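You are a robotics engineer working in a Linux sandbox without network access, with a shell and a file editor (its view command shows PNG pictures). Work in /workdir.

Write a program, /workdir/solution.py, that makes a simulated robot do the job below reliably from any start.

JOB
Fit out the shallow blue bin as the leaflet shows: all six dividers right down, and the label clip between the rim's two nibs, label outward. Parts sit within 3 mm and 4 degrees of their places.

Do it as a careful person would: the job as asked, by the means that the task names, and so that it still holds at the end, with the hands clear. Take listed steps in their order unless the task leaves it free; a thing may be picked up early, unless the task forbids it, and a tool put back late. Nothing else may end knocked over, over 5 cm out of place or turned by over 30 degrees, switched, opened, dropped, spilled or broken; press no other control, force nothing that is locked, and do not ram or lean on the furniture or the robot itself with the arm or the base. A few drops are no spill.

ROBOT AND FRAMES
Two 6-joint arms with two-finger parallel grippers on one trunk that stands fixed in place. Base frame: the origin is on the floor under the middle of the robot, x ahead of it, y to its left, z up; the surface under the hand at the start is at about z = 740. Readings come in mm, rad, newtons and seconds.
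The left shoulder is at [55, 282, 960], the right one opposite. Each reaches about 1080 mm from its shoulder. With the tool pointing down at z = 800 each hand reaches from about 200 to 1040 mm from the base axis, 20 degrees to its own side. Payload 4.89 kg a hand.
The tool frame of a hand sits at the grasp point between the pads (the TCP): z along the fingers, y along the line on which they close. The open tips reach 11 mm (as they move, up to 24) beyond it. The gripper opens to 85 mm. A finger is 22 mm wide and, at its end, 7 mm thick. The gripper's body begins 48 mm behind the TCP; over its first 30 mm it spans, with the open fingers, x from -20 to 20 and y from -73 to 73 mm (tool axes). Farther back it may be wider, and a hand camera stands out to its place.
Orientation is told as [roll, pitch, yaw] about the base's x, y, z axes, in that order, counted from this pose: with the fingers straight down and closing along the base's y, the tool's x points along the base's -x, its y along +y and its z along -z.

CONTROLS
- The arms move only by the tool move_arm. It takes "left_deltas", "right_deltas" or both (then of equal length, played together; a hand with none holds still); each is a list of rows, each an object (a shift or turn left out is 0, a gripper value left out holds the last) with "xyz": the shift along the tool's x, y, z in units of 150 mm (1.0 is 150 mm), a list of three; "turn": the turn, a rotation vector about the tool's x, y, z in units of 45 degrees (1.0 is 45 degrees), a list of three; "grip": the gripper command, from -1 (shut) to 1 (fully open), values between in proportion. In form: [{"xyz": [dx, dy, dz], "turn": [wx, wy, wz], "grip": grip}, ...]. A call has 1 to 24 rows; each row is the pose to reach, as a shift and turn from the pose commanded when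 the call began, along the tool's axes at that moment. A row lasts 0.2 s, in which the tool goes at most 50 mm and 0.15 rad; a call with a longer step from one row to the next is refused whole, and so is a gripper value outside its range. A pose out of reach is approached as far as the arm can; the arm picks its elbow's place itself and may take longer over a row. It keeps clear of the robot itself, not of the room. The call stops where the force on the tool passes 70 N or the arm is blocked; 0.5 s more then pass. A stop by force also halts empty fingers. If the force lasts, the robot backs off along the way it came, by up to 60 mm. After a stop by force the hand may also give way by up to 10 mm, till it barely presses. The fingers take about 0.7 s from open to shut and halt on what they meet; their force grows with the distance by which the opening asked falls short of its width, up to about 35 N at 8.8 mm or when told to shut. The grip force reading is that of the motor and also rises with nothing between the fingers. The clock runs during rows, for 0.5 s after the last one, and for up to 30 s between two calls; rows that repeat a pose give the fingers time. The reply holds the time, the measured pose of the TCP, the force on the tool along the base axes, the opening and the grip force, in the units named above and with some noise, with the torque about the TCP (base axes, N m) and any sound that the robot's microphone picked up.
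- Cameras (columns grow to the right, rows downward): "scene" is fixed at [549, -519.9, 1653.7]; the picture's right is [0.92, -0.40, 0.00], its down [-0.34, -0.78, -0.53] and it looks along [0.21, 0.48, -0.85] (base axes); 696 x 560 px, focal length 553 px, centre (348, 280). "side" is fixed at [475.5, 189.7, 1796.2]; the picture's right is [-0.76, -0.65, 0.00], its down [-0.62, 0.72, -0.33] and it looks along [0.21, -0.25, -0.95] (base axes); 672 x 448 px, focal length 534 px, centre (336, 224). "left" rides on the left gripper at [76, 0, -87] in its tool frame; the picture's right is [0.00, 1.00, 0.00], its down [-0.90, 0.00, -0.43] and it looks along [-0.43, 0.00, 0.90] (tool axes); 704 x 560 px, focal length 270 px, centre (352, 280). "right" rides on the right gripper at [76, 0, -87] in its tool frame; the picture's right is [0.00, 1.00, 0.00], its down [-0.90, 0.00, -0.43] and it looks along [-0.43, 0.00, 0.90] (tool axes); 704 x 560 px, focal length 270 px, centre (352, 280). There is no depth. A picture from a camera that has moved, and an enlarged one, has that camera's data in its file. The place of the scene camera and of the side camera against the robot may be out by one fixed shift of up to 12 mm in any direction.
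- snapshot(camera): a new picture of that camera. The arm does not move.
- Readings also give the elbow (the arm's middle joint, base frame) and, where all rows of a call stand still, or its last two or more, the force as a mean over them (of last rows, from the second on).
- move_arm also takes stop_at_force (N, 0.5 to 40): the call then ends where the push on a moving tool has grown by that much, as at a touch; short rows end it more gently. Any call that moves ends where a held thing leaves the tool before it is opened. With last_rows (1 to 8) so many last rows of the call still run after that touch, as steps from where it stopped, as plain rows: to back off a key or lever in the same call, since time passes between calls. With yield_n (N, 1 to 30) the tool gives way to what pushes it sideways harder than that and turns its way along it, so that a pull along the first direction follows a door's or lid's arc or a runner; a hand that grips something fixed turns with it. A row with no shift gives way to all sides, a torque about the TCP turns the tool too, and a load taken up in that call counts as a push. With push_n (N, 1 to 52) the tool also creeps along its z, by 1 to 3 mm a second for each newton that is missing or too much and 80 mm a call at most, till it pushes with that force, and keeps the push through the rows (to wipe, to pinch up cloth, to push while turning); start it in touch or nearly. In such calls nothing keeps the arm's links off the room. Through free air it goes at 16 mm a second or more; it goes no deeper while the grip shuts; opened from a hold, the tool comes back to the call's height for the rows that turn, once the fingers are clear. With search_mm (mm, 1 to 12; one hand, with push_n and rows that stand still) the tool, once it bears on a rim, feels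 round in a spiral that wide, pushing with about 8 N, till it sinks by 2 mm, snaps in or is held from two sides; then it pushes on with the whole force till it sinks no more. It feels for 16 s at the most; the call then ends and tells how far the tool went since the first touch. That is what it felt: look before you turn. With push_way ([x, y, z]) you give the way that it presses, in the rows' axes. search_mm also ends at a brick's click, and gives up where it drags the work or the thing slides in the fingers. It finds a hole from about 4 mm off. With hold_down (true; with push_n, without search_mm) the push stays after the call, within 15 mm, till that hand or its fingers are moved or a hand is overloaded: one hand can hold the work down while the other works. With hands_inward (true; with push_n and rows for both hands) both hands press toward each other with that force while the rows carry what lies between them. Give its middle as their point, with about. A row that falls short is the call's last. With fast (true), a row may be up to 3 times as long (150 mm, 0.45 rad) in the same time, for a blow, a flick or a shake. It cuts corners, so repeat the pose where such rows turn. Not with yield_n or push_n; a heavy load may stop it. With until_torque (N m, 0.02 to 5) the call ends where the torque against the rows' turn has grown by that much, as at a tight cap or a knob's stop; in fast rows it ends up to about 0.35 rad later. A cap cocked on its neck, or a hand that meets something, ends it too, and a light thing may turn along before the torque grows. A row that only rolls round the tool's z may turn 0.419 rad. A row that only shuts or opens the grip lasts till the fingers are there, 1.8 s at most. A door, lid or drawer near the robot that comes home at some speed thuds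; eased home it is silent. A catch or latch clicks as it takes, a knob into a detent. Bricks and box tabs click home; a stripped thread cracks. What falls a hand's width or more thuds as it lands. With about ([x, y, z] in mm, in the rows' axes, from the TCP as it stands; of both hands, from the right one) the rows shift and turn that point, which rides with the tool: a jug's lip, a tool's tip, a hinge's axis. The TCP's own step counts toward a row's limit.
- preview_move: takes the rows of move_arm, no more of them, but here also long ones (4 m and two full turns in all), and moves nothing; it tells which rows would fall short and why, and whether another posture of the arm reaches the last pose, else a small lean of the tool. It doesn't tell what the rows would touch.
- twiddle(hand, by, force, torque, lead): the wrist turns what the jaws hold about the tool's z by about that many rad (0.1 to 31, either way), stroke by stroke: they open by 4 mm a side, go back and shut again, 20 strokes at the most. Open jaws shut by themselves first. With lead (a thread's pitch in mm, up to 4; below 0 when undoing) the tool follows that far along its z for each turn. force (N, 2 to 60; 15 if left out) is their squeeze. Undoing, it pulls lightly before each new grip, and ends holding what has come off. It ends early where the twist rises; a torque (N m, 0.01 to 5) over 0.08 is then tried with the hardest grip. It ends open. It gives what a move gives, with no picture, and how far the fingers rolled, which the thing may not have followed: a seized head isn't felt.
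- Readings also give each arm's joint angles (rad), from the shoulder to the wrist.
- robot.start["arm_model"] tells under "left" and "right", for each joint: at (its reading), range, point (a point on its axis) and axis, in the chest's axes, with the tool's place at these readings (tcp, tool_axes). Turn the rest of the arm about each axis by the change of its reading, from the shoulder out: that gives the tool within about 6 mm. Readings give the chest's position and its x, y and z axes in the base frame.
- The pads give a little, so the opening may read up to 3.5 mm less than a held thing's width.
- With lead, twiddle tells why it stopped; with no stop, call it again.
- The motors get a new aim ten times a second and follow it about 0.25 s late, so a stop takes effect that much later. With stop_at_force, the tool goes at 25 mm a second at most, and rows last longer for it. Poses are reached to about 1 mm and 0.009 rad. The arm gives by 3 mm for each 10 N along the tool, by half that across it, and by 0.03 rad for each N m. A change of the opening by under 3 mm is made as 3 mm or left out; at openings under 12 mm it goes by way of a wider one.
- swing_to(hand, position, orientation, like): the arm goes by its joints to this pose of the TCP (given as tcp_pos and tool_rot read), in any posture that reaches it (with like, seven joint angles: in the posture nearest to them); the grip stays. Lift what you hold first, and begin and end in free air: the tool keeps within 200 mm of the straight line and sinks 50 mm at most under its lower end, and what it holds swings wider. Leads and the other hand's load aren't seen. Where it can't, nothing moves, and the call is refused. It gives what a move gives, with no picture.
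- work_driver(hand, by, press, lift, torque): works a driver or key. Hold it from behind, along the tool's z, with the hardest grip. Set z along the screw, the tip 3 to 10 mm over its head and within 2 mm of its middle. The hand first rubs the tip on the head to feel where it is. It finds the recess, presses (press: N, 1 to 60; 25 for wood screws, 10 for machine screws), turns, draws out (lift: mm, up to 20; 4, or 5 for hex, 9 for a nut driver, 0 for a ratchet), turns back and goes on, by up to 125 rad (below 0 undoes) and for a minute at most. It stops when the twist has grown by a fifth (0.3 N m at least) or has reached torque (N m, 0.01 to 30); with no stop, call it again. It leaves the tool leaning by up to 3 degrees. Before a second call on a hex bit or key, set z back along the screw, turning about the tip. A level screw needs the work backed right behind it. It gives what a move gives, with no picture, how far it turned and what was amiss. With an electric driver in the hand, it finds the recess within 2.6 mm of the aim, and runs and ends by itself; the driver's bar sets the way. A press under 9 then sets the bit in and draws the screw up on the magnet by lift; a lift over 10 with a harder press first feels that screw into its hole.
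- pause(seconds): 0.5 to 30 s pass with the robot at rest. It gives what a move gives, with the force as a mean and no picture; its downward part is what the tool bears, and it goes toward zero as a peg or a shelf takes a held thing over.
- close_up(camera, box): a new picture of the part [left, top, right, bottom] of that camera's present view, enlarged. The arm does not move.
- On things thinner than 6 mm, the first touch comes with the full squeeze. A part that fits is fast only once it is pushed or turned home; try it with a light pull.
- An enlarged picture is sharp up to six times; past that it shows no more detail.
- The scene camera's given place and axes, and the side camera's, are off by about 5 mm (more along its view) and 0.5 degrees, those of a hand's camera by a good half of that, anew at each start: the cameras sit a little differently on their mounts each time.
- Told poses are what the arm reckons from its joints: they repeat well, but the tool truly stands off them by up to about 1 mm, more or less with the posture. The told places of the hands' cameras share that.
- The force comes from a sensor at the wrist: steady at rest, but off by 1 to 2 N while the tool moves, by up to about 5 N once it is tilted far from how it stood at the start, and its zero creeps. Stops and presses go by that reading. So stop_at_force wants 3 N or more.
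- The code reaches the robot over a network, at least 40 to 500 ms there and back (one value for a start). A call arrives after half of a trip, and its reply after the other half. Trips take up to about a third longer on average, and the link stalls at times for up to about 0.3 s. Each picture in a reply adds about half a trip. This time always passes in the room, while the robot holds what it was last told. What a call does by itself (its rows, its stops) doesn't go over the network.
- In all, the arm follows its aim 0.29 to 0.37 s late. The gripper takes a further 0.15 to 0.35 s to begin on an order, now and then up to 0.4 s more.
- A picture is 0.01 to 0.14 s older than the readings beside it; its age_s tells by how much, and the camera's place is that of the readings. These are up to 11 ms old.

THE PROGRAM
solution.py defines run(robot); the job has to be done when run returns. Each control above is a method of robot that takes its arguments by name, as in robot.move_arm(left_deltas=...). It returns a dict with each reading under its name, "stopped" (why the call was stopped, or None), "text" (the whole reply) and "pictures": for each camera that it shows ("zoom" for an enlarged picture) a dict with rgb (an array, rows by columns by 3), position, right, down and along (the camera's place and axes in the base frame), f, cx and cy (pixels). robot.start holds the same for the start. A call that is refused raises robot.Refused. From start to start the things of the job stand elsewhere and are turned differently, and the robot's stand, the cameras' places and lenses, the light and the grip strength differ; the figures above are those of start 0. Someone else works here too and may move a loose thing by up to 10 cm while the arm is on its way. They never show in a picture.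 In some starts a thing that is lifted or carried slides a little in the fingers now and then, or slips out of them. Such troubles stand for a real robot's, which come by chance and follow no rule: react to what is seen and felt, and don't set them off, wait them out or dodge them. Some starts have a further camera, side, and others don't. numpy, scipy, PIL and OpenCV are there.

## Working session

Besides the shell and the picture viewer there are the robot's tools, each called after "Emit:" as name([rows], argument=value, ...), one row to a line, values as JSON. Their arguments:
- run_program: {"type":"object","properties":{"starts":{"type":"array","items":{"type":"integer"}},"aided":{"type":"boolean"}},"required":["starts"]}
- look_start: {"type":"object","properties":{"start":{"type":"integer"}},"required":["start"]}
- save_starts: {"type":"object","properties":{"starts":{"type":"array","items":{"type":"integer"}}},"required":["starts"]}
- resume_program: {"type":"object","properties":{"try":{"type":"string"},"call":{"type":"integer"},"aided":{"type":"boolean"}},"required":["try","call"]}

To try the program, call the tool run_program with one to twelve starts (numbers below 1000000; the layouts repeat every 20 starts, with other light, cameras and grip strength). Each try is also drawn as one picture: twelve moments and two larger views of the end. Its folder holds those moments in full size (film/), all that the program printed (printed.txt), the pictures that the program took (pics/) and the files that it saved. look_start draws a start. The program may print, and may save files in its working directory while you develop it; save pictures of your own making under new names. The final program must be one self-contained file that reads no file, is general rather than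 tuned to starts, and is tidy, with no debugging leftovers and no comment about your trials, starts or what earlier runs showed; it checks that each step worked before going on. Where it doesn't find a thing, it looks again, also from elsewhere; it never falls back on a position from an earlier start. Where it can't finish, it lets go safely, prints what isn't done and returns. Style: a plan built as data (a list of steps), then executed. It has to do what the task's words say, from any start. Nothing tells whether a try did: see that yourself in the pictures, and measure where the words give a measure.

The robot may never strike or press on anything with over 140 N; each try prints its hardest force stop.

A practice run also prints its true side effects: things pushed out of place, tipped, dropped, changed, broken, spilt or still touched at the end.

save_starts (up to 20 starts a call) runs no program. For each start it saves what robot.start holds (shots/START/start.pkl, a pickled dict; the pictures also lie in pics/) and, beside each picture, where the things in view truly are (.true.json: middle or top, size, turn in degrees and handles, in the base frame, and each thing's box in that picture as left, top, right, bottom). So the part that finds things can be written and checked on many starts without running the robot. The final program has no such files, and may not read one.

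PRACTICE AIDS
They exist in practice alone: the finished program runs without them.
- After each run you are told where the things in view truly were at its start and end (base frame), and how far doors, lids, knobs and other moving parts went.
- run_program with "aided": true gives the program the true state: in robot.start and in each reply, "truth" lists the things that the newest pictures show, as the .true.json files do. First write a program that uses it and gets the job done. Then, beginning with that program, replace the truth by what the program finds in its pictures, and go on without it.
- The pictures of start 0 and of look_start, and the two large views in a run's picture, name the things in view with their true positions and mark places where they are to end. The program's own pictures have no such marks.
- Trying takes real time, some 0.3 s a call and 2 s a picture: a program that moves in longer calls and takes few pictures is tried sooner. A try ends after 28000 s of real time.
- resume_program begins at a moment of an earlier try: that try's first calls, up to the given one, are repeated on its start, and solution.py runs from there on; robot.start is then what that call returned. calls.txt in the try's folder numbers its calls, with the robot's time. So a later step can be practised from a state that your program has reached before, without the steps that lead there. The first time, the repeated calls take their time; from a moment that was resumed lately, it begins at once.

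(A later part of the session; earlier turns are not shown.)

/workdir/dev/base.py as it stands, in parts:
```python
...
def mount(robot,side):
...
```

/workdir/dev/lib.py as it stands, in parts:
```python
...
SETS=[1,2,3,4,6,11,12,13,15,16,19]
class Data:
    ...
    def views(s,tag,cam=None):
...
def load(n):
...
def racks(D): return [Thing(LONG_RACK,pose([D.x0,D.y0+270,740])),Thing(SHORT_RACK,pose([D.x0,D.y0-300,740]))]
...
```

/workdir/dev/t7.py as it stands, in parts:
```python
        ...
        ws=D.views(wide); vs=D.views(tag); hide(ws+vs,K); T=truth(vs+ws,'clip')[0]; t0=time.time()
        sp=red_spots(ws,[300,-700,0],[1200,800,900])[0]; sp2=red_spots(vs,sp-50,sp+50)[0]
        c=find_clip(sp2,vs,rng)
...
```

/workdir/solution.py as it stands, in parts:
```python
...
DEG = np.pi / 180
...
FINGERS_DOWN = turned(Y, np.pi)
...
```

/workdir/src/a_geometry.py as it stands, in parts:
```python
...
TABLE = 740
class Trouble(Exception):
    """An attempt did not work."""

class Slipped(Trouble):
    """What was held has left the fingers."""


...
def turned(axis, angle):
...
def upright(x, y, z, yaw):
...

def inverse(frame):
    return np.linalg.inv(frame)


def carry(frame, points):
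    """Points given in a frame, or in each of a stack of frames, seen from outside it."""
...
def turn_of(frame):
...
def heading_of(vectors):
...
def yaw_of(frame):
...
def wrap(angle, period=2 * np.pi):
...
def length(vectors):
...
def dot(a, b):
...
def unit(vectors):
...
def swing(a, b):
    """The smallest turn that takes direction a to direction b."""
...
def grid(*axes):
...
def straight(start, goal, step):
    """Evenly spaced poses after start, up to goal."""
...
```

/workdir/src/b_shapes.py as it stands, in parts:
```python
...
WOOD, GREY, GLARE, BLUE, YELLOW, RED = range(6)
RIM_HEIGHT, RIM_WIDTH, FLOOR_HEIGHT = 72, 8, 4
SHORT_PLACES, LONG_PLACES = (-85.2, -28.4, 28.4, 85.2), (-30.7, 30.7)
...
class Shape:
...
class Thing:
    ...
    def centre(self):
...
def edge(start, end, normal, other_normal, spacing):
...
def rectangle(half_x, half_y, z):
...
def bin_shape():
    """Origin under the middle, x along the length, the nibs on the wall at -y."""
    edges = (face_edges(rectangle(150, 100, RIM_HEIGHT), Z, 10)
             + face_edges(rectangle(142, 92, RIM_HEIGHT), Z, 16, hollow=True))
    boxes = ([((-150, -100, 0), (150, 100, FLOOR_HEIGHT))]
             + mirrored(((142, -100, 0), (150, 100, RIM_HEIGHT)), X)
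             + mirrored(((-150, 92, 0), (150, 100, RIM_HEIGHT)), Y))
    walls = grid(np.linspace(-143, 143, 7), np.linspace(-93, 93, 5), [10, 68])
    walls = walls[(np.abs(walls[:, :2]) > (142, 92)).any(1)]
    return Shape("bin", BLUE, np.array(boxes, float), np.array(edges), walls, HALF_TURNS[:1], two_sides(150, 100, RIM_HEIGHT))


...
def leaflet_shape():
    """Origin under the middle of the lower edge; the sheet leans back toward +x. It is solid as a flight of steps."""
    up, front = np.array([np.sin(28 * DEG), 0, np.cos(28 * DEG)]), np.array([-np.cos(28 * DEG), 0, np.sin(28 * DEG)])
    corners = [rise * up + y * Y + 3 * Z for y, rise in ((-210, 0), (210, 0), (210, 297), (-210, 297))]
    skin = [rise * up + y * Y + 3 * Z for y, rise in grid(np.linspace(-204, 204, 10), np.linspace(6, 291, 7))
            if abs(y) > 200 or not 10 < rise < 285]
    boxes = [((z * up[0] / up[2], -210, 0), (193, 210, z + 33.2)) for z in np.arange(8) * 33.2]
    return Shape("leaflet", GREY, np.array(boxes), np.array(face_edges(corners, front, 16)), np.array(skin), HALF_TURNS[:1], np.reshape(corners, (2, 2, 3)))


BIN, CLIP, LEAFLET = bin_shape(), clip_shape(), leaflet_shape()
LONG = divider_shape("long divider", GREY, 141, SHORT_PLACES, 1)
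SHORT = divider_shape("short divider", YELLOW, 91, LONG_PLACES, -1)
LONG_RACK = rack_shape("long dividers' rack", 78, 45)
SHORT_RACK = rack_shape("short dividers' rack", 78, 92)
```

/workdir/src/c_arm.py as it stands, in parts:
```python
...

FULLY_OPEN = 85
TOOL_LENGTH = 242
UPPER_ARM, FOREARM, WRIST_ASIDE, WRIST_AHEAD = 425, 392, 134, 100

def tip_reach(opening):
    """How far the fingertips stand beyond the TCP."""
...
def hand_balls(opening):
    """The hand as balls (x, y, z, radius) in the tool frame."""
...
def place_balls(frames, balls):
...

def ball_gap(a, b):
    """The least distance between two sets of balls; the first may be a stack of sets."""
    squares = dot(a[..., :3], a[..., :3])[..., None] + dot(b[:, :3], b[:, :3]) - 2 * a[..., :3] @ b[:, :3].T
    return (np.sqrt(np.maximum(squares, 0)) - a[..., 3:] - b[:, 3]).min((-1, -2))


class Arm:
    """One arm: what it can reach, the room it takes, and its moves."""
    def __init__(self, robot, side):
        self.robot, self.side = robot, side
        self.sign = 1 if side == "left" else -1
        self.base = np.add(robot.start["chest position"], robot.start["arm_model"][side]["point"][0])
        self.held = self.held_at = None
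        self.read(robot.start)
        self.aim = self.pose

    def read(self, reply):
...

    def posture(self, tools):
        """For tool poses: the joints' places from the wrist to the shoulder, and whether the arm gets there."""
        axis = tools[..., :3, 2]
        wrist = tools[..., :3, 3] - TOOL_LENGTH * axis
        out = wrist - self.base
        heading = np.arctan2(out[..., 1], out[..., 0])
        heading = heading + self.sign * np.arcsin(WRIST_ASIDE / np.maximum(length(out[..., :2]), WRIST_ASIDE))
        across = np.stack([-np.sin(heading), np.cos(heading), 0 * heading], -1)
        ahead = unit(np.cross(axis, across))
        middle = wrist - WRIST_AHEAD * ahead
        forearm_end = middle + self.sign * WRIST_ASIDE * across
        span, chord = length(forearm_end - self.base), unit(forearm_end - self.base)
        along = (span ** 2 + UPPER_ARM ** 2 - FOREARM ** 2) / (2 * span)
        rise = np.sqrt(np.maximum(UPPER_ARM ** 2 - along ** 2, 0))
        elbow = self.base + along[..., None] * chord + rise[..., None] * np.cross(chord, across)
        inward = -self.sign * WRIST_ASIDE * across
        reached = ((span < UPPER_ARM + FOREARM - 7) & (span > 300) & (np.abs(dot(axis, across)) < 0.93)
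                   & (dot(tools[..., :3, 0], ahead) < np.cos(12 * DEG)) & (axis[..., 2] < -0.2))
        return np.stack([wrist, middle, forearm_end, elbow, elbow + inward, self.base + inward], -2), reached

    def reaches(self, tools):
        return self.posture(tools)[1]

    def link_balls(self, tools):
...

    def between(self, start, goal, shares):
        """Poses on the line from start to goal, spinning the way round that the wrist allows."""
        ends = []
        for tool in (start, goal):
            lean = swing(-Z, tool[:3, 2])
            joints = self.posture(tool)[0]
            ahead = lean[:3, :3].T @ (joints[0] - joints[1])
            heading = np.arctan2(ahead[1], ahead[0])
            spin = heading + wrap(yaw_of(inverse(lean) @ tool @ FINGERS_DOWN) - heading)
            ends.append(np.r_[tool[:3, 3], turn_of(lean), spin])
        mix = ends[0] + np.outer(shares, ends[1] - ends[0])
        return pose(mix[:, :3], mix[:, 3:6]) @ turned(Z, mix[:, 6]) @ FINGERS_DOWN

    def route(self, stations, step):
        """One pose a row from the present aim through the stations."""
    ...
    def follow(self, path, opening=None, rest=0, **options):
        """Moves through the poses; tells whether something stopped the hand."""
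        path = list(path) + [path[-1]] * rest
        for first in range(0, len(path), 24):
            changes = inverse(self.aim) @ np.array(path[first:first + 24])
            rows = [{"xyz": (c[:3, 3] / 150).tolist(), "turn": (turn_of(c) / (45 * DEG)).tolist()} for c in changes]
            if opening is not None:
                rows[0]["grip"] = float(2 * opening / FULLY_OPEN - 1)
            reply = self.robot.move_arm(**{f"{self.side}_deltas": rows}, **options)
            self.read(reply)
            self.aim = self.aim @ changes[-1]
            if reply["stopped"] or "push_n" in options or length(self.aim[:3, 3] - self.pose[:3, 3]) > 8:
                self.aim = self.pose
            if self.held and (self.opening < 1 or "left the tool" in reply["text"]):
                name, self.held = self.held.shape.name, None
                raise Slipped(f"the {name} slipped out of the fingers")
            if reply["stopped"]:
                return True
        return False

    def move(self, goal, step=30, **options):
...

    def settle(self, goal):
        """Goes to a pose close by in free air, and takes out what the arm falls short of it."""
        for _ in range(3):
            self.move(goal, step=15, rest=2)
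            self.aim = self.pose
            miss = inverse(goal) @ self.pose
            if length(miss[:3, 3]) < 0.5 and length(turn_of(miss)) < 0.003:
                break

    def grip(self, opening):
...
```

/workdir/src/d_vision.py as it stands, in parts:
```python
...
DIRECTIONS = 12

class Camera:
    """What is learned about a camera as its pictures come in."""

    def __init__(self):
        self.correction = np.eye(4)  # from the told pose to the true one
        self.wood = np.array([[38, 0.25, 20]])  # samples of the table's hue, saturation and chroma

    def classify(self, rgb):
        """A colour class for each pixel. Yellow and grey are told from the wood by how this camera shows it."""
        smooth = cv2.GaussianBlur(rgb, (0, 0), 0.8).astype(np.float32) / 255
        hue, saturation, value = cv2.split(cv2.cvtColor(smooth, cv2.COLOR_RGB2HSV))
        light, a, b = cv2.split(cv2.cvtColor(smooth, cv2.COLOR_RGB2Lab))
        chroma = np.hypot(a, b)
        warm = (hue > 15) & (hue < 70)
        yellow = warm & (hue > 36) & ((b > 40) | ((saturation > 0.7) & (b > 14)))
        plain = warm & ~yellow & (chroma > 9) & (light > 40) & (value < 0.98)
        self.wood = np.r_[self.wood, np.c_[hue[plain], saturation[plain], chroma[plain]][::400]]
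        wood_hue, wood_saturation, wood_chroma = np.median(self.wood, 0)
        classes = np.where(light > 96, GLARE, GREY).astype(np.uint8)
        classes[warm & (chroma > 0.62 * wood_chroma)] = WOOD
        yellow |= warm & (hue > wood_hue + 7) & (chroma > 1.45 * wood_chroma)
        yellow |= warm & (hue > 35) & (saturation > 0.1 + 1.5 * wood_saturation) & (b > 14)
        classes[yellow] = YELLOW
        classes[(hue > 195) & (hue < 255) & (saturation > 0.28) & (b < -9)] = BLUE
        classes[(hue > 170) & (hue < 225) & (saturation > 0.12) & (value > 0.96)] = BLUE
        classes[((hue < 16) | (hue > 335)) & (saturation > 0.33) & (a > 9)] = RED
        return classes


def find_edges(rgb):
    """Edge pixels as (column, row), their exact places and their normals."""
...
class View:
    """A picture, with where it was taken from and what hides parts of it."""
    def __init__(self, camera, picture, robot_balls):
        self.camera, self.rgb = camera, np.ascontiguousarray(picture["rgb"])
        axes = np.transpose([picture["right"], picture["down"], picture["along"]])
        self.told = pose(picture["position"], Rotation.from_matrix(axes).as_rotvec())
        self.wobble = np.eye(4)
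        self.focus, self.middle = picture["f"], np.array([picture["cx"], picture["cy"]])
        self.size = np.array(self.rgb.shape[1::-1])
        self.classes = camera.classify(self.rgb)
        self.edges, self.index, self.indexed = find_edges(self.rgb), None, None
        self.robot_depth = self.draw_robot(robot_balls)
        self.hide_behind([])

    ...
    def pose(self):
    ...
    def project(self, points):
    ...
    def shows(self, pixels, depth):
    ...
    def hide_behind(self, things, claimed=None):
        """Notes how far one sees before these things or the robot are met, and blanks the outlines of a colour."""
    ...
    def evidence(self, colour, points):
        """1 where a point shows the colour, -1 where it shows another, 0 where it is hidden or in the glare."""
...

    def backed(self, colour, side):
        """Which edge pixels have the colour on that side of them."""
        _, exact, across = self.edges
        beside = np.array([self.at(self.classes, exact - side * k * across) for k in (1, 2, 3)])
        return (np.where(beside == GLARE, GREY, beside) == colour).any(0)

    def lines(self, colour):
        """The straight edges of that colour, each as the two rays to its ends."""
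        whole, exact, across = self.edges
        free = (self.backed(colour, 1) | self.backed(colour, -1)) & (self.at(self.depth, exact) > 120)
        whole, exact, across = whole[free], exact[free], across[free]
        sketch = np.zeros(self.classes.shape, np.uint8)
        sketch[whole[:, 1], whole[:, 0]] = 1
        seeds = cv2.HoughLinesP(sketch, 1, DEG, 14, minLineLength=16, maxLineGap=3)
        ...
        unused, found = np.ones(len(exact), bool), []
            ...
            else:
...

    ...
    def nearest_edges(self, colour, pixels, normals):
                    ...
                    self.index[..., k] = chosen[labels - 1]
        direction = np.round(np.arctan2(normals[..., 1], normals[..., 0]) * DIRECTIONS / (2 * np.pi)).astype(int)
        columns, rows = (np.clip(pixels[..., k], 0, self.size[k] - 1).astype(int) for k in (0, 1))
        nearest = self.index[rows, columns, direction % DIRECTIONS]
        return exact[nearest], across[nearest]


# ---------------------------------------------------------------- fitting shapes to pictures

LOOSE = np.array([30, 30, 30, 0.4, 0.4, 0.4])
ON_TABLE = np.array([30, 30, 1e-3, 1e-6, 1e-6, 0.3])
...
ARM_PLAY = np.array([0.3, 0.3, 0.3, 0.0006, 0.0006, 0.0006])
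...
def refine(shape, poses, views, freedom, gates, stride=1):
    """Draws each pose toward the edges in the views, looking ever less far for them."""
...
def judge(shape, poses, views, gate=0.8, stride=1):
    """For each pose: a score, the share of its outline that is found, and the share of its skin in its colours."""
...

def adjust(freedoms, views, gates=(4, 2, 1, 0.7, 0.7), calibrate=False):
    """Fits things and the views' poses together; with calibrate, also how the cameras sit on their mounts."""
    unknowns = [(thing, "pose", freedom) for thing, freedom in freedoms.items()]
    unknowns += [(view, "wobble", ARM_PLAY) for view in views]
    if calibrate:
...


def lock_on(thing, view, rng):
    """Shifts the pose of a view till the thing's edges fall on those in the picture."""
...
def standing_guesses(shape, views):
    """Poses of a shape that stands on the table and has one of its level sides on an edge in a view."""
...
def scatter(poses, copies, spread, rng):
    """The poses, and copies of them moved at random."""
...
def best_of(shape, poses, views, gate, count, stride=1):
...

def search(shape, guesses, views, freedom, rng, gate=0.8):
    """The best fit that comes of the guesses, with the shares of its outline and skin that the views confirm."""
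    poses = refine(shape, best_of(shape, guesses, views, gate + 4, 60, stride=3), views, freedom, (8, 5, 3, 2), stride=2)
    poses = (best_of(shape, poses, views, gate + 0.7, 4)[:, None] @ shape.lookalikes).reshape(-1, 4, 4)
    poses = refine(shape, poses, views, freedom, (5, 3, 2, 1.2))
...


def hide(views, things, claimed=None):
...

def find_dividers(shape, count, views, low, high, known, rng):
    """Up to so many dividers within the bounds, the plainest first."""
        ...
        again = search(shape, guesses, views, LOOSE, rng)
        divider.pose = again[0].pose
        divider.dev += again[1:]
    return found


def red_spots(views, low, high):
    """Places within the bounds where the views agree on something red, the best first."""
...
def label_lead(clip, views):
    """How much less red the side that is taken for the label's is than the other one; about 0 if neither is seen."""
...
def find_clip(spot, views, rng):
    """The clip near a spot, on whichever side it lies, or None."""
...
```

View /workdir/view/a.png

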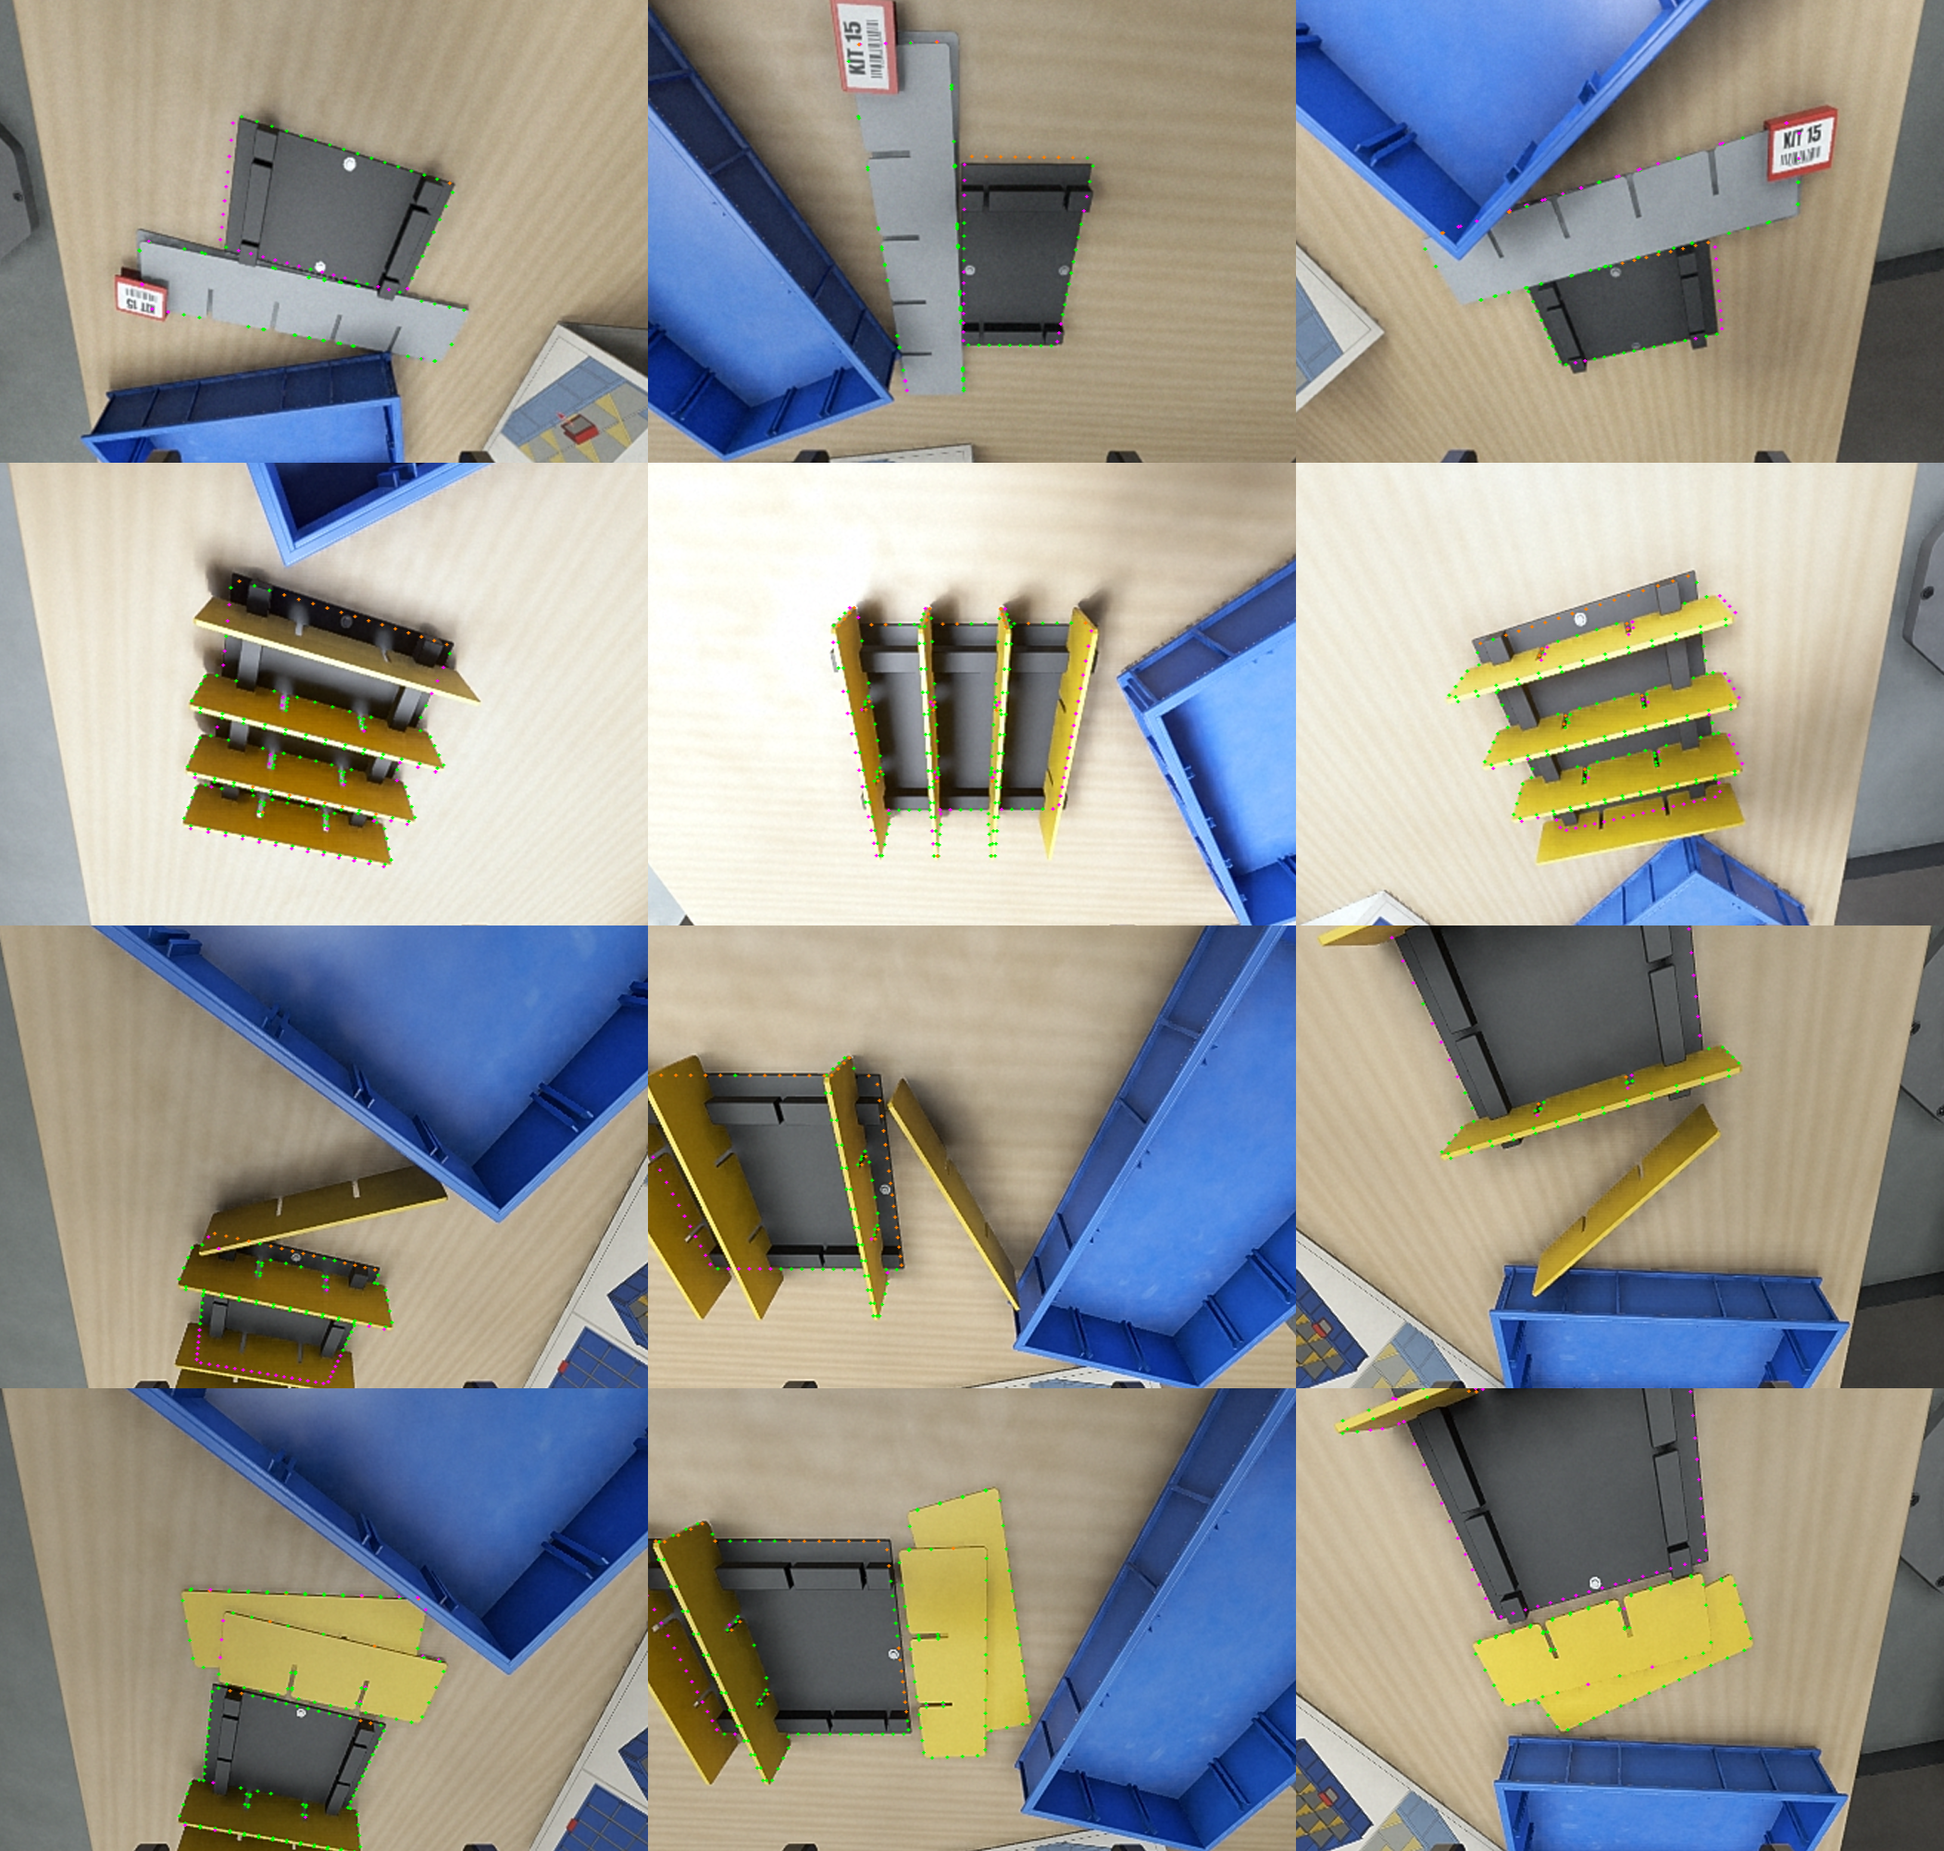

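```bash
cd /workdir && sed -i 's|((z \* up\[0\] / up\[2\], -210, 0)|((z * up[0] / up[2] - 6, -210, 0)|' src/b_shapes.py && sed -i 's/sp=red_spots(ws,\[300,-700,0\],\[1200,800,900\])\[0\]; sp2=red_spots(vs,sp-50,sp+50)\[0\]/sp=red_spots(ws,[300,-700,0],[1200,800,900])[:1]; sp2=red_spots(vs,[300,-700,0],[1200,800,900])[0]/' dev/t7.py && python dev/t7.py | tail -16
```

```text
4 clip [[ 373. -297.   60.]] [ 2. -3. -6.] -77.0 0 (array([0.4, 0.3, 0.9]), ' yaw -78.2 tilt 0.8', array([0.89, 0.94, 0.91])) 0.3
4 dclipz [[ 5. -2. -6.]] [-1.  1.  6.] -66.0 0 (array([-0.1,  0. ,  0.9]), ' yaw -66.5 tilt 0.6', array([0.87, 0.94, 0.91])) 0.3
6 clip [[ 7.  8. -6.]] [ 3.  3. -6.] -81.0 0 (array([-0.7, -1.3,  3.1]), ' yaw -80.7 tilt 0.8', array([0.6 , 0.69, 0.9 ])) 0.3
6 dclipz [[-1. -2.  1.]] [-0. -2.  1.] 101.0 90 (array([ 1.7, -1. , -1. ]), ' yaw 103.5 tilt 90.3', array([0.63, 0.85, 0.83])) 0.3
11 clip [[ 6.  5. -6.]] [-0. -4. 12.] -180.0 0 (array([0.8, 0.6, 1.5]), ' yaw -179.5 tilt 0.7', array([0.87, 0.94, 0.91])) 0.3
11 dclipz [[ 7.  1. -6.]] [2. 1. 0.] 164.0 0 None 0.3
12 clip [[ 3.  7. -6.]] [-1. -0.  0.] -48.0 0 (array([-0. ,  0.3,  0.3]), ' yaw -47.5 tilt 0.3', array([0.83, 0.94, 0.91])) 0.3
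12 dclipz [[-7. -2. 17.]] [-6. -0. 11.] 2.0 100 (array([ 0.4, -0.2,  0.4]), ' yaw 1.6 tilt 100.1', array([0.8 , 0.73, 0.97])) 0.3
13 clip [[ 3.  7. -6.]] [ 1. -1.  0.] -111.0 0 (array([-0. ,  0.6,  0.9]), ' yaw -111.6 tilt 0.4', array([0.75, 0.86, 0.9 ])) 0.3
13 dclipz [[-3.  9.  3.]] [-6. -0.  9.] -151.0 90 (array([-0. , -0.1,  1.1]), ' yaw -151.4 tilt 89.9', array([0.85, 0.86, 0.97])) 0.3
15 clip [[ 2.  5. -6.]] [ 1. -3. -6.] 27.0 0 (array([ 0.8, -0.6,  0.5]), ' yaw 27.3 tilt 0.5', array([0.73, 0.97, 0.81])) 0.3
15 dclipz [[ 2. -2. -6.]] [ 1. -3. -6.] 28.0 0 (array([ 1.3, -0.5,  0.7]), ' yaw 28.2 tilt 0.6', array([0.6 , 0.92, 0.44])) 0.3
16 clip [[-2. -6. 18.]] [-5.  0. 12.] 91.0 0 (array([0.3, 0.3, 0.7]), ' yaw 91.0 tilt 0.7', array([ 0.78,  0.94, -0.87])) 0.3
16 dclipz [[ 4.  0. -6.]] [-5.  0. 12.] 91.0 0 (array([-0.1,  0.3,  1.1]), ' yaw 90.8 tilt 1.1', array([ 0.78,  0.94, -0.86])) 0.3
19 clip [[ 2.  9. -6.]] [ 1. -2.  0.] -155.0 0 (array([ 0.2, -0.4,  1.6]), ' yaw -154.8 tilt 0.4', array([0.75, 0.86, 0.92])) 0.3
19 dclipz [[0. 0. 1.]] [1. 1. 1.] 80.0 90 (array([ 0.5, -0.2,  1.8]), ' yaw 80.3 tilt 90.1', array([ 0.92,  1.  , -0.97])) 0.3
```

```bash
cd /workdir && cat >> src/d_vision.py <<'E'


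def nib_contrast(place, views):
    """How much the rim's plain top is broken where a bin in this pose has its two nibs."""
    contrasts = []
    for view in views:
        strips = grid([-22.5, 22.5], [0], [0])[:, None] + grid(np.arange(-12, 12, 0.5), (-97.5, -96, -94.5), [RIM_HEIGHT])
        pixels, depth = view.project(carry(place, strips))
        if view.shows(pixels, depth).all():
            shades = cv2.remap(view.rgb, pixels.astype(np.float32) - 0.5, None, cv2.INTER_LINEAR).reshape(2, -1, 9).mean(2)
            contrasts.append(np.abs(shades[:, 6:-6] - (shades[:, :-12] + shades[:, 12:]) / 2).max(1).min())
    return np.mean(contrasts) if contrasts else np.nan
E
cat > dev/t8.py <<'E'
exec(open('/workdir/dev/lib.py').read())
for n in SETS:
    D=load(n); vs=D.views('bin')
    print(n,*[np.array([nib_contrast(p,[v]) for v in vs]).round() for p in(D.bin.pose,D.bin.pose@HALF_TURNS[3])])
E
python dev/t8.py
```

```text
1 [64. 61. 57. 55. 58. 43.] [4. 4. 4. 1. 3. 2.]
2 [ 86.  82.  26. 124.  93.  35.] [2. 6. 1. 6. 8. 5.]
3 [ 74. 120.  48.  76.  94.  29.] [ 4. 10.  9.  4.  5. 11.]
4 [41. 96. 65. 96. 80. 48.] [9. 4. 3. 2. 2. 1.]
6 [48. 56. 62. 64. 60. 42.] [ 6.  6.  4. 13. 10.  3.]
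11 [94. 65. 45. 66. 60. 44.] [4. 1. 2. 3. 2. 3.]
12 [138.  36.  57.  29.  24.  71.] [4. 3. 5. 3. 3. 2.]
13 [75. 83. 47. 89. 80. 29.] [6. 6. 3. 6. 5. 4.]
15 [77. 85. 58. 49. 55. 58.] [5. 3. 7. 2. 2. 3.]
16 [101.  39.  39.  47.  39.  60.] [ 4. 18.  6. 15. 15.  6.]
19 [61. 57. 36. 28. 60. 62.] [ 5.  4.  3. 13.  4.  4.]
```

```bash
cd /workdir && cat > dev/t9.py <<'E'
exec(open('/workdir/dev/lib.py').read())
class S: pass
for n in range(20):
    s=S(); s.start=pickle.load(open(f'/workdir/shots/{n}/start.pkl','rb')); A={k:Arm(s,k) for k in('left','right')}
    T=sum((json.load(open(f))['things'] for f in glob.glob(f'/workdir/shots/{n}/pics/*.true.json')),[])
    b=[t for t in T if 'bin' in t['name']][0]; B=upright(*b['centre'][:2],740,b['yaw']*DEG)
    sh=np.unique([t['centre'] for t in T if 'short' in t['name']],axis=0).mean(0)
    def need(P,arm,up=70):
        for p in range(0,50,5):
            G=np.array([P@h@pose([0,0,20])@turned(Y,sg*p*DEG)@pose([0,0,12])@FINGERS_DOWN for h in HALF_TURNS[[0,3]] for sg in(1,-1)])
            if (A[arm].reaches(G)&A[arm].reaches(pose([0,0,up])@G)).any(): return '%2d'%p
        return ' X'
    Ls=[B@pose([0,y,34]) for y in LONG_PLACES]; Ss=[B@upright(x,0,34,np.pi/2) for x in SHORT_PLACES]; C=[B@pose([0,-96,45])]
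    print('%2d'%n,int(sh[0]),'%4d'%(sh[1]+300),'%4d %4d %4d'%(*b['centre'][:2],b['yaw']),*[f'| {nm} '+' '.join(a[0]+':'+','.join(need(P,a) for P in Ps) for a in A) for nm,Ps in(('long',Ls),('short',Ss),('clip',C))])
E
python dev/t9.py
```

```text
 0 760   50  764   69  167 | long l: 0, 0 r: 0, 0 | short l: 0, 0, 0, 0 r: 5, 0, 0, 0 | clip l: 0 r:10
 1 860  100  855  113   25 | long l: 0, 0 r:15,15 | short l: 0, 0, 0, 5 r: 0, X, X, X | clip l:10 r:10
 2 860   50  880   67  -45 | long l: 0, 5 r:20, X | short l: 0, 0,10, X r:10,10,15,20 | clip l: 0 r: 0
 3 810    0  834   37   -2 | long l: 0, 0 r: 0, 5 | short l: 0, 0, 0,25 r: 0, 0,10,35 | clip l: 5 r: 0
 4 860  100  908  114 -179 | long l: 0, 5 r:35,25 | short l: X,20, 0, 0 r: X, X,35,15 | clip l: 0 r: X
 5 810    0  750   25  -81 | long l: 0, 0 r: 0, 0 | short l: 0, 0, 0, 0 r: 0, 0, 0, 0 | clip l: 0 r: 0
 6 860  100  873   84 -143 | long l: 0, 5 r:15,15 | short l:10, 0, 0, 0 r: X, X, X, 0 | clip l: 0 r:15
 7 710   50  702   75   12 | long l: 0, 0 r: 0, 0 | short l: 0, 0, 0, 0 r: 0, 0, 0, 0 | clip l: 0 r: 0
 8 660  -50  642  -40  -27 | long l: 0, 0 r: 0, 0 | short l: 0, 0, 0, 0 r: 0, 0, 0, 0 | clip l: 0 r: 0
 9 710   50  708   66  -18 | long l: 0, 0 r: 0, 0 | short l: 0, 0, 0, 0 r: 0, 0, 0, 0 | clip l: 0 r: 0
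10 760    0  808   21  115 | long l: 0, 0 r: 0, 0 | short l: 5, 0, 0, 0 r: 0, 0, 0, 0 | clip l: 5 r: X
11 810  150  847  144  121 | long l: 0, 0 r: X, X | short l: 0, 0, 0, 0 r:15,15,15,20 | clip l: 0 r: X
12 860  100  892  115  -96 | long l: 0,15 r:25, X | short l: 0, 0, 0, 5 r: X,35,20,10 | clip l: 0 r: 5
13 810    0  815   34  162 | long l: 0, 0 r: 0, 0 | short l: X, 0, 0, 0 r:15, 0, 0, 0 | clip l: 0 r:20
14 760  -50  713  -23  106 | long l: 0, 0 r: 0, 0 | short l: 0, 0, 0, 0 r: 0, 0, 0, 0 | clip l: 0 r: 0
15 660  150  656  122   46 | long l: 0, 0 r: 0, 0 | short l: 0, 0, 0, 0 r: 0, 0, 0, 0 | clip l: 0 r: 0
16 810  150  803  130  -78 | long l: 0, 0 r: 0,30 | short l: 0, 0, 0, 0 r:15,10, 5, 0 | clip l: 0 r: 0
17 810    0  825   32   80 | long l: 0, 0 r: 5, 0 | short l: 0, 0, 0, 0 r: 0, 0, 5,15 | clip l: X r:25
18 710  -50  734  -77   89 | long l: 0, 0 r: 0, 0 | short l: 0, 0, 0, 0 r: 0, 0, 0, 0 | clip l:10 r: 0
19 660  100  691  118 -138 | long l: 0, 0 r: 0, 0 | short l: 0, 0, 0, 0 r: X, 0, 0, 0 | clip l: 0 r: 0
```

```bash
cd /workdir && df -h . | tail -1; ls runs/008_start1/pics | head -30 | tr '\n' ' '; du -sh runs/008_start1/pics; grep -h -m2 "left the tool" -r runs/006_start7/*.txt | cut -c1-400; head -c 600 runs/006_start7/calls.txt
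```

```text
/dev/vda        252G  2.3G   79G   3% /
000_left.json 000_left.png 000_right.json 000_right.png 000_scene.json 000_scene.png 000_side.json 000_side.png 004_left.json 004_left.png 006_left.json 006_left.png 009_left.json 009_left.png 012_left.json 012_left.png 014_left.json 014_left.png 017_left.json 017_left.png 020_zoom.json 020_zoom.png 022_zoom.json 022_zoom.png 025_zoom.json 025_zoom.png 029_right.json 029_right.png 031_right.json 031_right.png 20M	runs/008_start1/pics
   up left t 9.8 [788.3 378.8 909.7] F [ 0.1 -0.5 -0.7] T [ 0.07  0.02 -0.02] op 0.0 33.9 ['stopped in row 3 (left hand): the held thing left the tool; the commanded pose is now the measured one']
   over right t 87.2 [ 698.6 -129.7  910.2] F [-0.4  0.  -0.4] T [-0.01 -0.06  0.01] op 0.0 34.0 ['stopped in row 4 (right hand): the held thing left the tool; the commanded pose is now the measured one']
1 1.6 s move_arm
2 3.6 s move_arm
3 5.0 s move_arm
4 6.4 s move_arm
5 8.4 s move_arm
6 9.8 s move_arm
7 12.6 s move_arm
8 14.0 s move_arm
9 14.2 s snapshot
10 18.7 s move_arm
11 21.3 s move_arm
12 23.5 s move_arm
13 25.1 s move_arm
14 26.1 s move_arm
15 28.1 s move_arm
16 29.5 s move_arm
17 30.9 s move_arm
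18 33.0 s move_arm
19 34.4 s move_arm
20 36.4 s move_arm
21 37.8 s move_arm
22 38.0 s snapshot
23 42.5 s move_arm
24 45.1 s move_arm
25 47.3 s move_arm
26 48.7 s move_arm
27 51.1 s move_arm
28 53.5 s move_arm
29 54.9 s move_arm
30 56.3 s move_arm
31 58.3 s move_arm
32 59.7 s move_arm
33 62.9
```

```bash
cd /workdir && python - <<'E'
s=open('src/c_arm.py').read()
s=s.replace('''        self.held = self.held_at = None
''','''        self.home = pose((450, 440 * self.sign, TABLE + 280)) @ FINGERS_DOWN
        self.partner = self.held = self.held_at = None
''')
s=s.replace('''    def posture(self, tools):''','''    def hold(self, thing):
        self.held, self.held_at = thing, inverse(self.pose) @ thing.pose

    def posture(self, tools, spare=0):''').replace('FOREARM - 7)','FOREARM - 7 - spare)')
s=s.replace('''    def reaches(self, tools):
        return self.posture(tools)[1]''','''    def reaches(self, tools, spare=0):
        return self.posture(tools, spare)[1]''')
s=s.replace('heading = np.arctan2(out[..., 1], out[..., 0])\n        heading = heading + self.sign','heading = heading_of(out) + self.sign').replace('heading = np.arctan2(ahead[1], ahead[0])','heading = heading_of(ahead)')
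s=s.replace('''    def between(''','''    def loaded_balls(self, tools, opening=None):
        if not self.held:
            return self.balls(tools, opening)
        return np.concatenate([self.balls(tools), place_balls(tools @ self.held_at, self.held.shape.balls)], -2)

    def lifted(self, tool, height=SAFE_HEIGHT):
        """The pose raised, if need be, till the hand and its load are that high over the table."""
        return raised(tool, max(0, height - headroom(self.loaded_balls(tool, 20))))

    def between(''')
s=s.replace('''            self.read(reply)
            self.aim = self.aim @''','''            self.read(reply)
            self.partner.read(reply)
            self.aim = self.aim @''')
s=s.replace('''            if self.held and (self.opening < 1 or "left the tool" in reply["text"]):
                name, self.held = self.held.shape.name, None
                raise Slipped(f"the {name} slipped out of the fingers")
''','''            for arm in (self, self.partner):
                if arm.held and (arm.opening < 1 or "left the tool" in reply["text"]):
                    thing, arm.held = arm.held, None
                    raise Lost(thing, "slipped out of the fingers")
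''')
s=s.replace('''def ball_gap(''','''def headroom(balls):
    return (balls[..., 2] - balls[..., 3]).min(-1) - TABLE


def ball_gap(''')
s=s.replace('FULLY_OPEN = 85\n','FULLY_OPEN = 85\nSAFE_HEIGHT = 102  # over the table: clear of everything but the leaflet\n')
s=s.replace('''    def settle(''','''    def feel(self, goal, force=5):
        """Creeps toward a pose; tells whether the hand met something on the way."""
        return self.move(goal, step=5, stop_at_force=force)

    def settle(''')
open('src/c_arm.py','w').write(s)
s=open('src/a_geometry.py').read()
s=s.replace('''class Slipped(Trouble):
    """What was held has left the fingers."""
''','''class Lost(Trouble):
    """A thing is no longer where it was thought to be."""

    def __init__(self, thing, how):
        super().__init__(f"the {thing.shape.name} {how}")
        self.thing = thing
''')
s=s.replace('''def inverse(''','''def raised(frame, height):
    return pose(np.multiply.outer(height, Z)) @ frame


def backed(tool, distance):
    return tool @ pose(np.multiply.outer(distance, -Z))


def inverse(''')
open('src/a_geometry.py','w').write(s)

s=open('src/d_vision.py').read()
s=s.replace('def backed(self','def lined_with(self').replace('self.backed(','self.lined_with(')
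a=s.index('        whole, exact, across = self.edges\n        if self.indexed'); b=s.index('        direction = np.round(')
s=s[:a]+'        _, exact, across = self.edges\n'+s[b:]
s=s.replace('self.index[rows, columns, direction','edge_index(self, colour)[rows, columns, direction').replace('self.edges, self.index, self.indexed = find_edges(self.rgb), None, None','self.edges = find_edges(self.rgb)')
s=s.replace('np.round(np.arctan2(normals[..., 1], normals[..., 0]) *','np.round(heading_of(normals) *')
s=s.replace('''# ---------------------------------------------------------------- fitting''','''@lru_cache(maxsize=6)
def edge_index(view, colour):
    """For each pixel and direction, the nearest edge pixel at which the colour ends in that direction."""
    whole, _, across = view.edges
    lined = {side: view.lined_with(colour, side) for side in (-1, 1)}
    index = np.zeros(view.classes.shape + (DIRECTIONS,), np.min_scalar_type(len(whole)))
    for k, angle in enumerate(np.arange(DIRECTIONS) * 2 * np.pi / DIRECTIONS):
        agreement = across @ (np.cos(angle), np.sin(angle))
        chosen = np.nonzero((lined[1] & (agreement > 0.87)) | (lined[-1] & (agreement < -0.87)))[0]
        if len(chosen):
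            blank = np.ones(view.classes.shape, np.uint8)
            blank[whole[chosen, 1], whole[chosen, 0]] = 0
            labels = cv2.distanceTransformWithLabels(blank, cv2.DIST_L2, 3, labelType=cv2.DIST_LABEL_PIXEL)[1]
            index[..., k] = chosen[labels - 1]
    return index


# ---------------------------------------------------------------- fitting''')
s=s.replace('''    def __init__(self):
        self.correction =''','''    def __init__(self, picture, arm=None):
        self.arm, self.focus, self.size = arm, picture["f"], np.array(picture["rgb"].shape[1::-1])
        self.mount = inverse(arm.pose) @ told_pose(picture) if arm else told_pose(picture)
        self.correction =''')
s=s.replace('''    def classify(self''','''    def box_around(self, target, radius):
        """The part of the present view that shows a ball."""
        seen = carry(inverse(self.arm.pose @ self.mount if self.arm else self.mount), target[None])[0]
        size = self.size * np.clip(2 * radius * self.focus / seen[2] / self.size[1], 1 / 6, 1)
        corner = np.clip(seen[:2] * self.focus / seen[2] + (self.size - size) / 2, 0, self.size - size)
        return np.r_[corner, corner + size].tolist()

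    def classify(self''')
s=s.replace('''class Camera:''','''def told_pose(picture):
    axes = np.transpose([picture["right"], picture["down"], picture["along"]])
    return pose(picture["position"], Rotation.from_matrix(axes).as_rotvec())


class Camera:''')
s=s.replace('''        axes = np.transpose([picture["right"], picture["down"], picture["along"]])
        self.told = pose(picture["position"], Rotation.from_matrix(axes).as_rotvec())
        self.wobble = np.eye(4)
''','''        self.told, self.wobble = told_pose(picture), np.eye(4)
''')
s=s.replace('''def adjust(freedoms, views, gates=(4, 2, 1, 0.7, 0.7), calibrate=False):''','''def adjust(freedoms, views, gates=(1, 1, 0.7, 0.7), calibrate=False):''').replace('"wobble", ARM_PLAY)','"wobble", ARM_PLAY * (1 if calibrate else 3))')
s=s.replace('''def find_dividers(shape, count, views, low, high, known, rng):''','''def at_rest(part, things):
    """The pose of a part that was seen close to lying or standing on the table or on another, made exact."""
    frame = part.pose
    normal = frame[:3, np.argmax(np.abs(frame[2, :3]))]
    corners = grid(*part.shape.boxes[0].T)
    if abs(normal[2]) > np.cos(2.5 * DEG) and np.sort(carry(frame, corners)[:, 2])[:4].mean() < TABLE + 2.5:
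        frame = pose(part.centre) @ swing(normal * np.sign(normal[2]), Z) @ pose(-part.centre) @ frame
    gap = carry(frame, corners)[:, 2].min() - TABLE
    return raised(frame, -gap) if gap < 2.5 else frame


def find_dividers(shape, count, views, low, high, known, rng):''').replace('def at_rest(part, things)','def at_rest(part)').replace(' on the table or on another, made',' on the table, made')
s=s.replace('''        divider.pose = again[0].pose
''','''        divider.pose = at_rest(again[0])
''')
s=s.replace('''def red_spots(''','''def find_standing(shape, views, known, near, within, rng, gate=0.8):
    """A shape that stands on the table not far from a place, or None."""
    hide(views, known, shape.colour)
    guesses = standing_guesses(shape, views)
    guesses = guesses[length(guesses[:, :2, 3] - near[:2]) < within]
    guesses = guesses[sum((view.evidence(shape.colour, carry(guesses, shape.skin)) > 0).sum(1) for view in views) > 5]
    if not len(guesses):
        return None
    thing, outline, skin = search(shape, guesses, views, ON_TABLE, rng, gate)
    return thing if outline > 0.35 and skin > 0.7 else None


def red_spots(''')
open('src/d_vision.py','w').write(s)
s=open('src/b_shapes.py').read()
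s=s.replace('''hollow=True))
    boxes = ([((-150''','''hollow=True))
    for x, side in product((-NIB_PLACE, NIB_PLACE), (-1, 1)):
        edges += edge((x + 1.5 * side, -99, RIM_HEIGHT + 5), (x + 1.5 * side, -93, RIM_HEIGHT + 5), Z, side * X, 3)
    boxes = ([((-150''').replace('FLOOR_HEIGHT = 72, 8, 4','FLOOR_HEIGHT, NIB_PLACE = 72, 8, 4, 22.5')
s=s.rstrip()+'''
RACKS = {LONG: LONG_RACK, SHORT: SHORT_RACK}


@dataclass(eq=False)
class Seat:
    name: str
    shape: Shape
    places: np.ndarray  # the right poses of the part, in the bin's frame
    push: float  # N


SEATS = ([Seat(f"long divider {k}", LONG, upright(0, y, FLOOR_HEIGHT + 30, (0, np.pi)), 15) for k, y in enumerate(LONG_PLACES, 1)]
         + [Seat(f"short divider {k}", SHORT, upright(x, 0, FLOOR_HEIGHT + 30, (-np.pi / 2, np.pi / 2)), 15)
            for k, x in enumerate(SHORT_PLACES, 1)]
         + [Seat("label clip", CLIP, upright(0, -96, RIM_HEIGHT - 13.5, (0,)), 28)])
'''
open('src/b_shapes.py','w').write(s)
E
sed -i 's/grid(\[-22.5, 22.5\], \[0\], \[0\])/grid((-NIB_PLACE, NIB_PLACE), [0], [0])/' src/d_vision.py
cat > src/e_grasps.py <<'E'
# ---------------------------------------------------------------- ways to hold the things

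PAD_CENTRE = 12  # behind the fingertips
APPROACH = 45


@dataclass(eq=False)
class Grasp:
    tool: np.ndarray  # in the thing's frame
    width: float
    opening: int
    cost: float = 0

    @property
    def pinch(self):
        """Whether the pads lie on the part's two broad faces."""
        return abs(self.tool[1, 1]) > 0.95

    @property
    def from_top(self):
        return self.pinch and self.tool[2, 2] < -0.55 and self.tool[2, 3] > 5

    @property
    def advance(self):
        """How far the fingertips come forward as they shut."""
        return tip_reach(self.width) - tip_reach(self.opening)

    @cached_property
    def sweep(self):
        """The room that the open hand takes on its way in."""
        return place_balls(backed(self.tool, np.array([-self.advance, 20, APPROACH])), hand_balls(self.opening)).reshape(-1, 4)

    def goes_with(self, other):
        """Whether a second hand has room to take the other grasp while this one is held."""
        wrists = [backed(grasp.tool, TOOL_LENGTH)[:3, 3] for grasp in (self, other)]
        return (length(wrists[0] - wrists[1]) > 210 and self.tool[:3, 2] @ other.tool[:3, 2] > -0.55
                and ball_gap(self.sweep, other.sweep) > 6)


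def box_grasps(shape, across, face, offsets, bites, spares, pitches=(0,), rolls=(0,)):
    """Grasps that shut along one axis of a box and come in over either face of another."""
    half, grasps = shape.boxes[0, 1], []
    for side, spin, offset, bite, spare, pitch, roll in product((1, -1), (0, np.pi), offsets, bites, spares, pitches, rolls):
        frame = np.eye(4)
        frame[:3, :3] = np.c_[np.cross(across, side * face), across, side * face]
        width = 2 * half @ across * np.cos(roll * DEG)
        depth = bite + half @ across * abs(np.sin(roll * DEG))
        tool = (frame @ pose((offset, 0, half @ face), roll * DEG * X) @ pose((PAD_CENTRE - depth) * Z, pitch * DEG * Y)
                @ upright(0, 0, tip_reach(width) - PAD_CENTRE, spin) @ FINGERS_DOWN)
        cost = abs(offset) / 90 + (pitch / 50) ** 2 + abs(roll) / 25 + 1.5 / np.sqrt(bite) + 6 / spare - 0.6
        grasps.append(Grasp(tool, width, round(width + spare), cost))
    return grasps


@lru_cache(maxsize=None)
def grasps_of(shape):
    pitches = (0, -10, 10, -20, 20, -32, 32, -45, 45)
    if shape is BIN:
        walls = [upright(x, y, 0, 0) for x, y in product((-56.8, 56.8), (-96, 96))] + [upright(x, 0, 0, np.pi / 2) for x in (-146, 146)]
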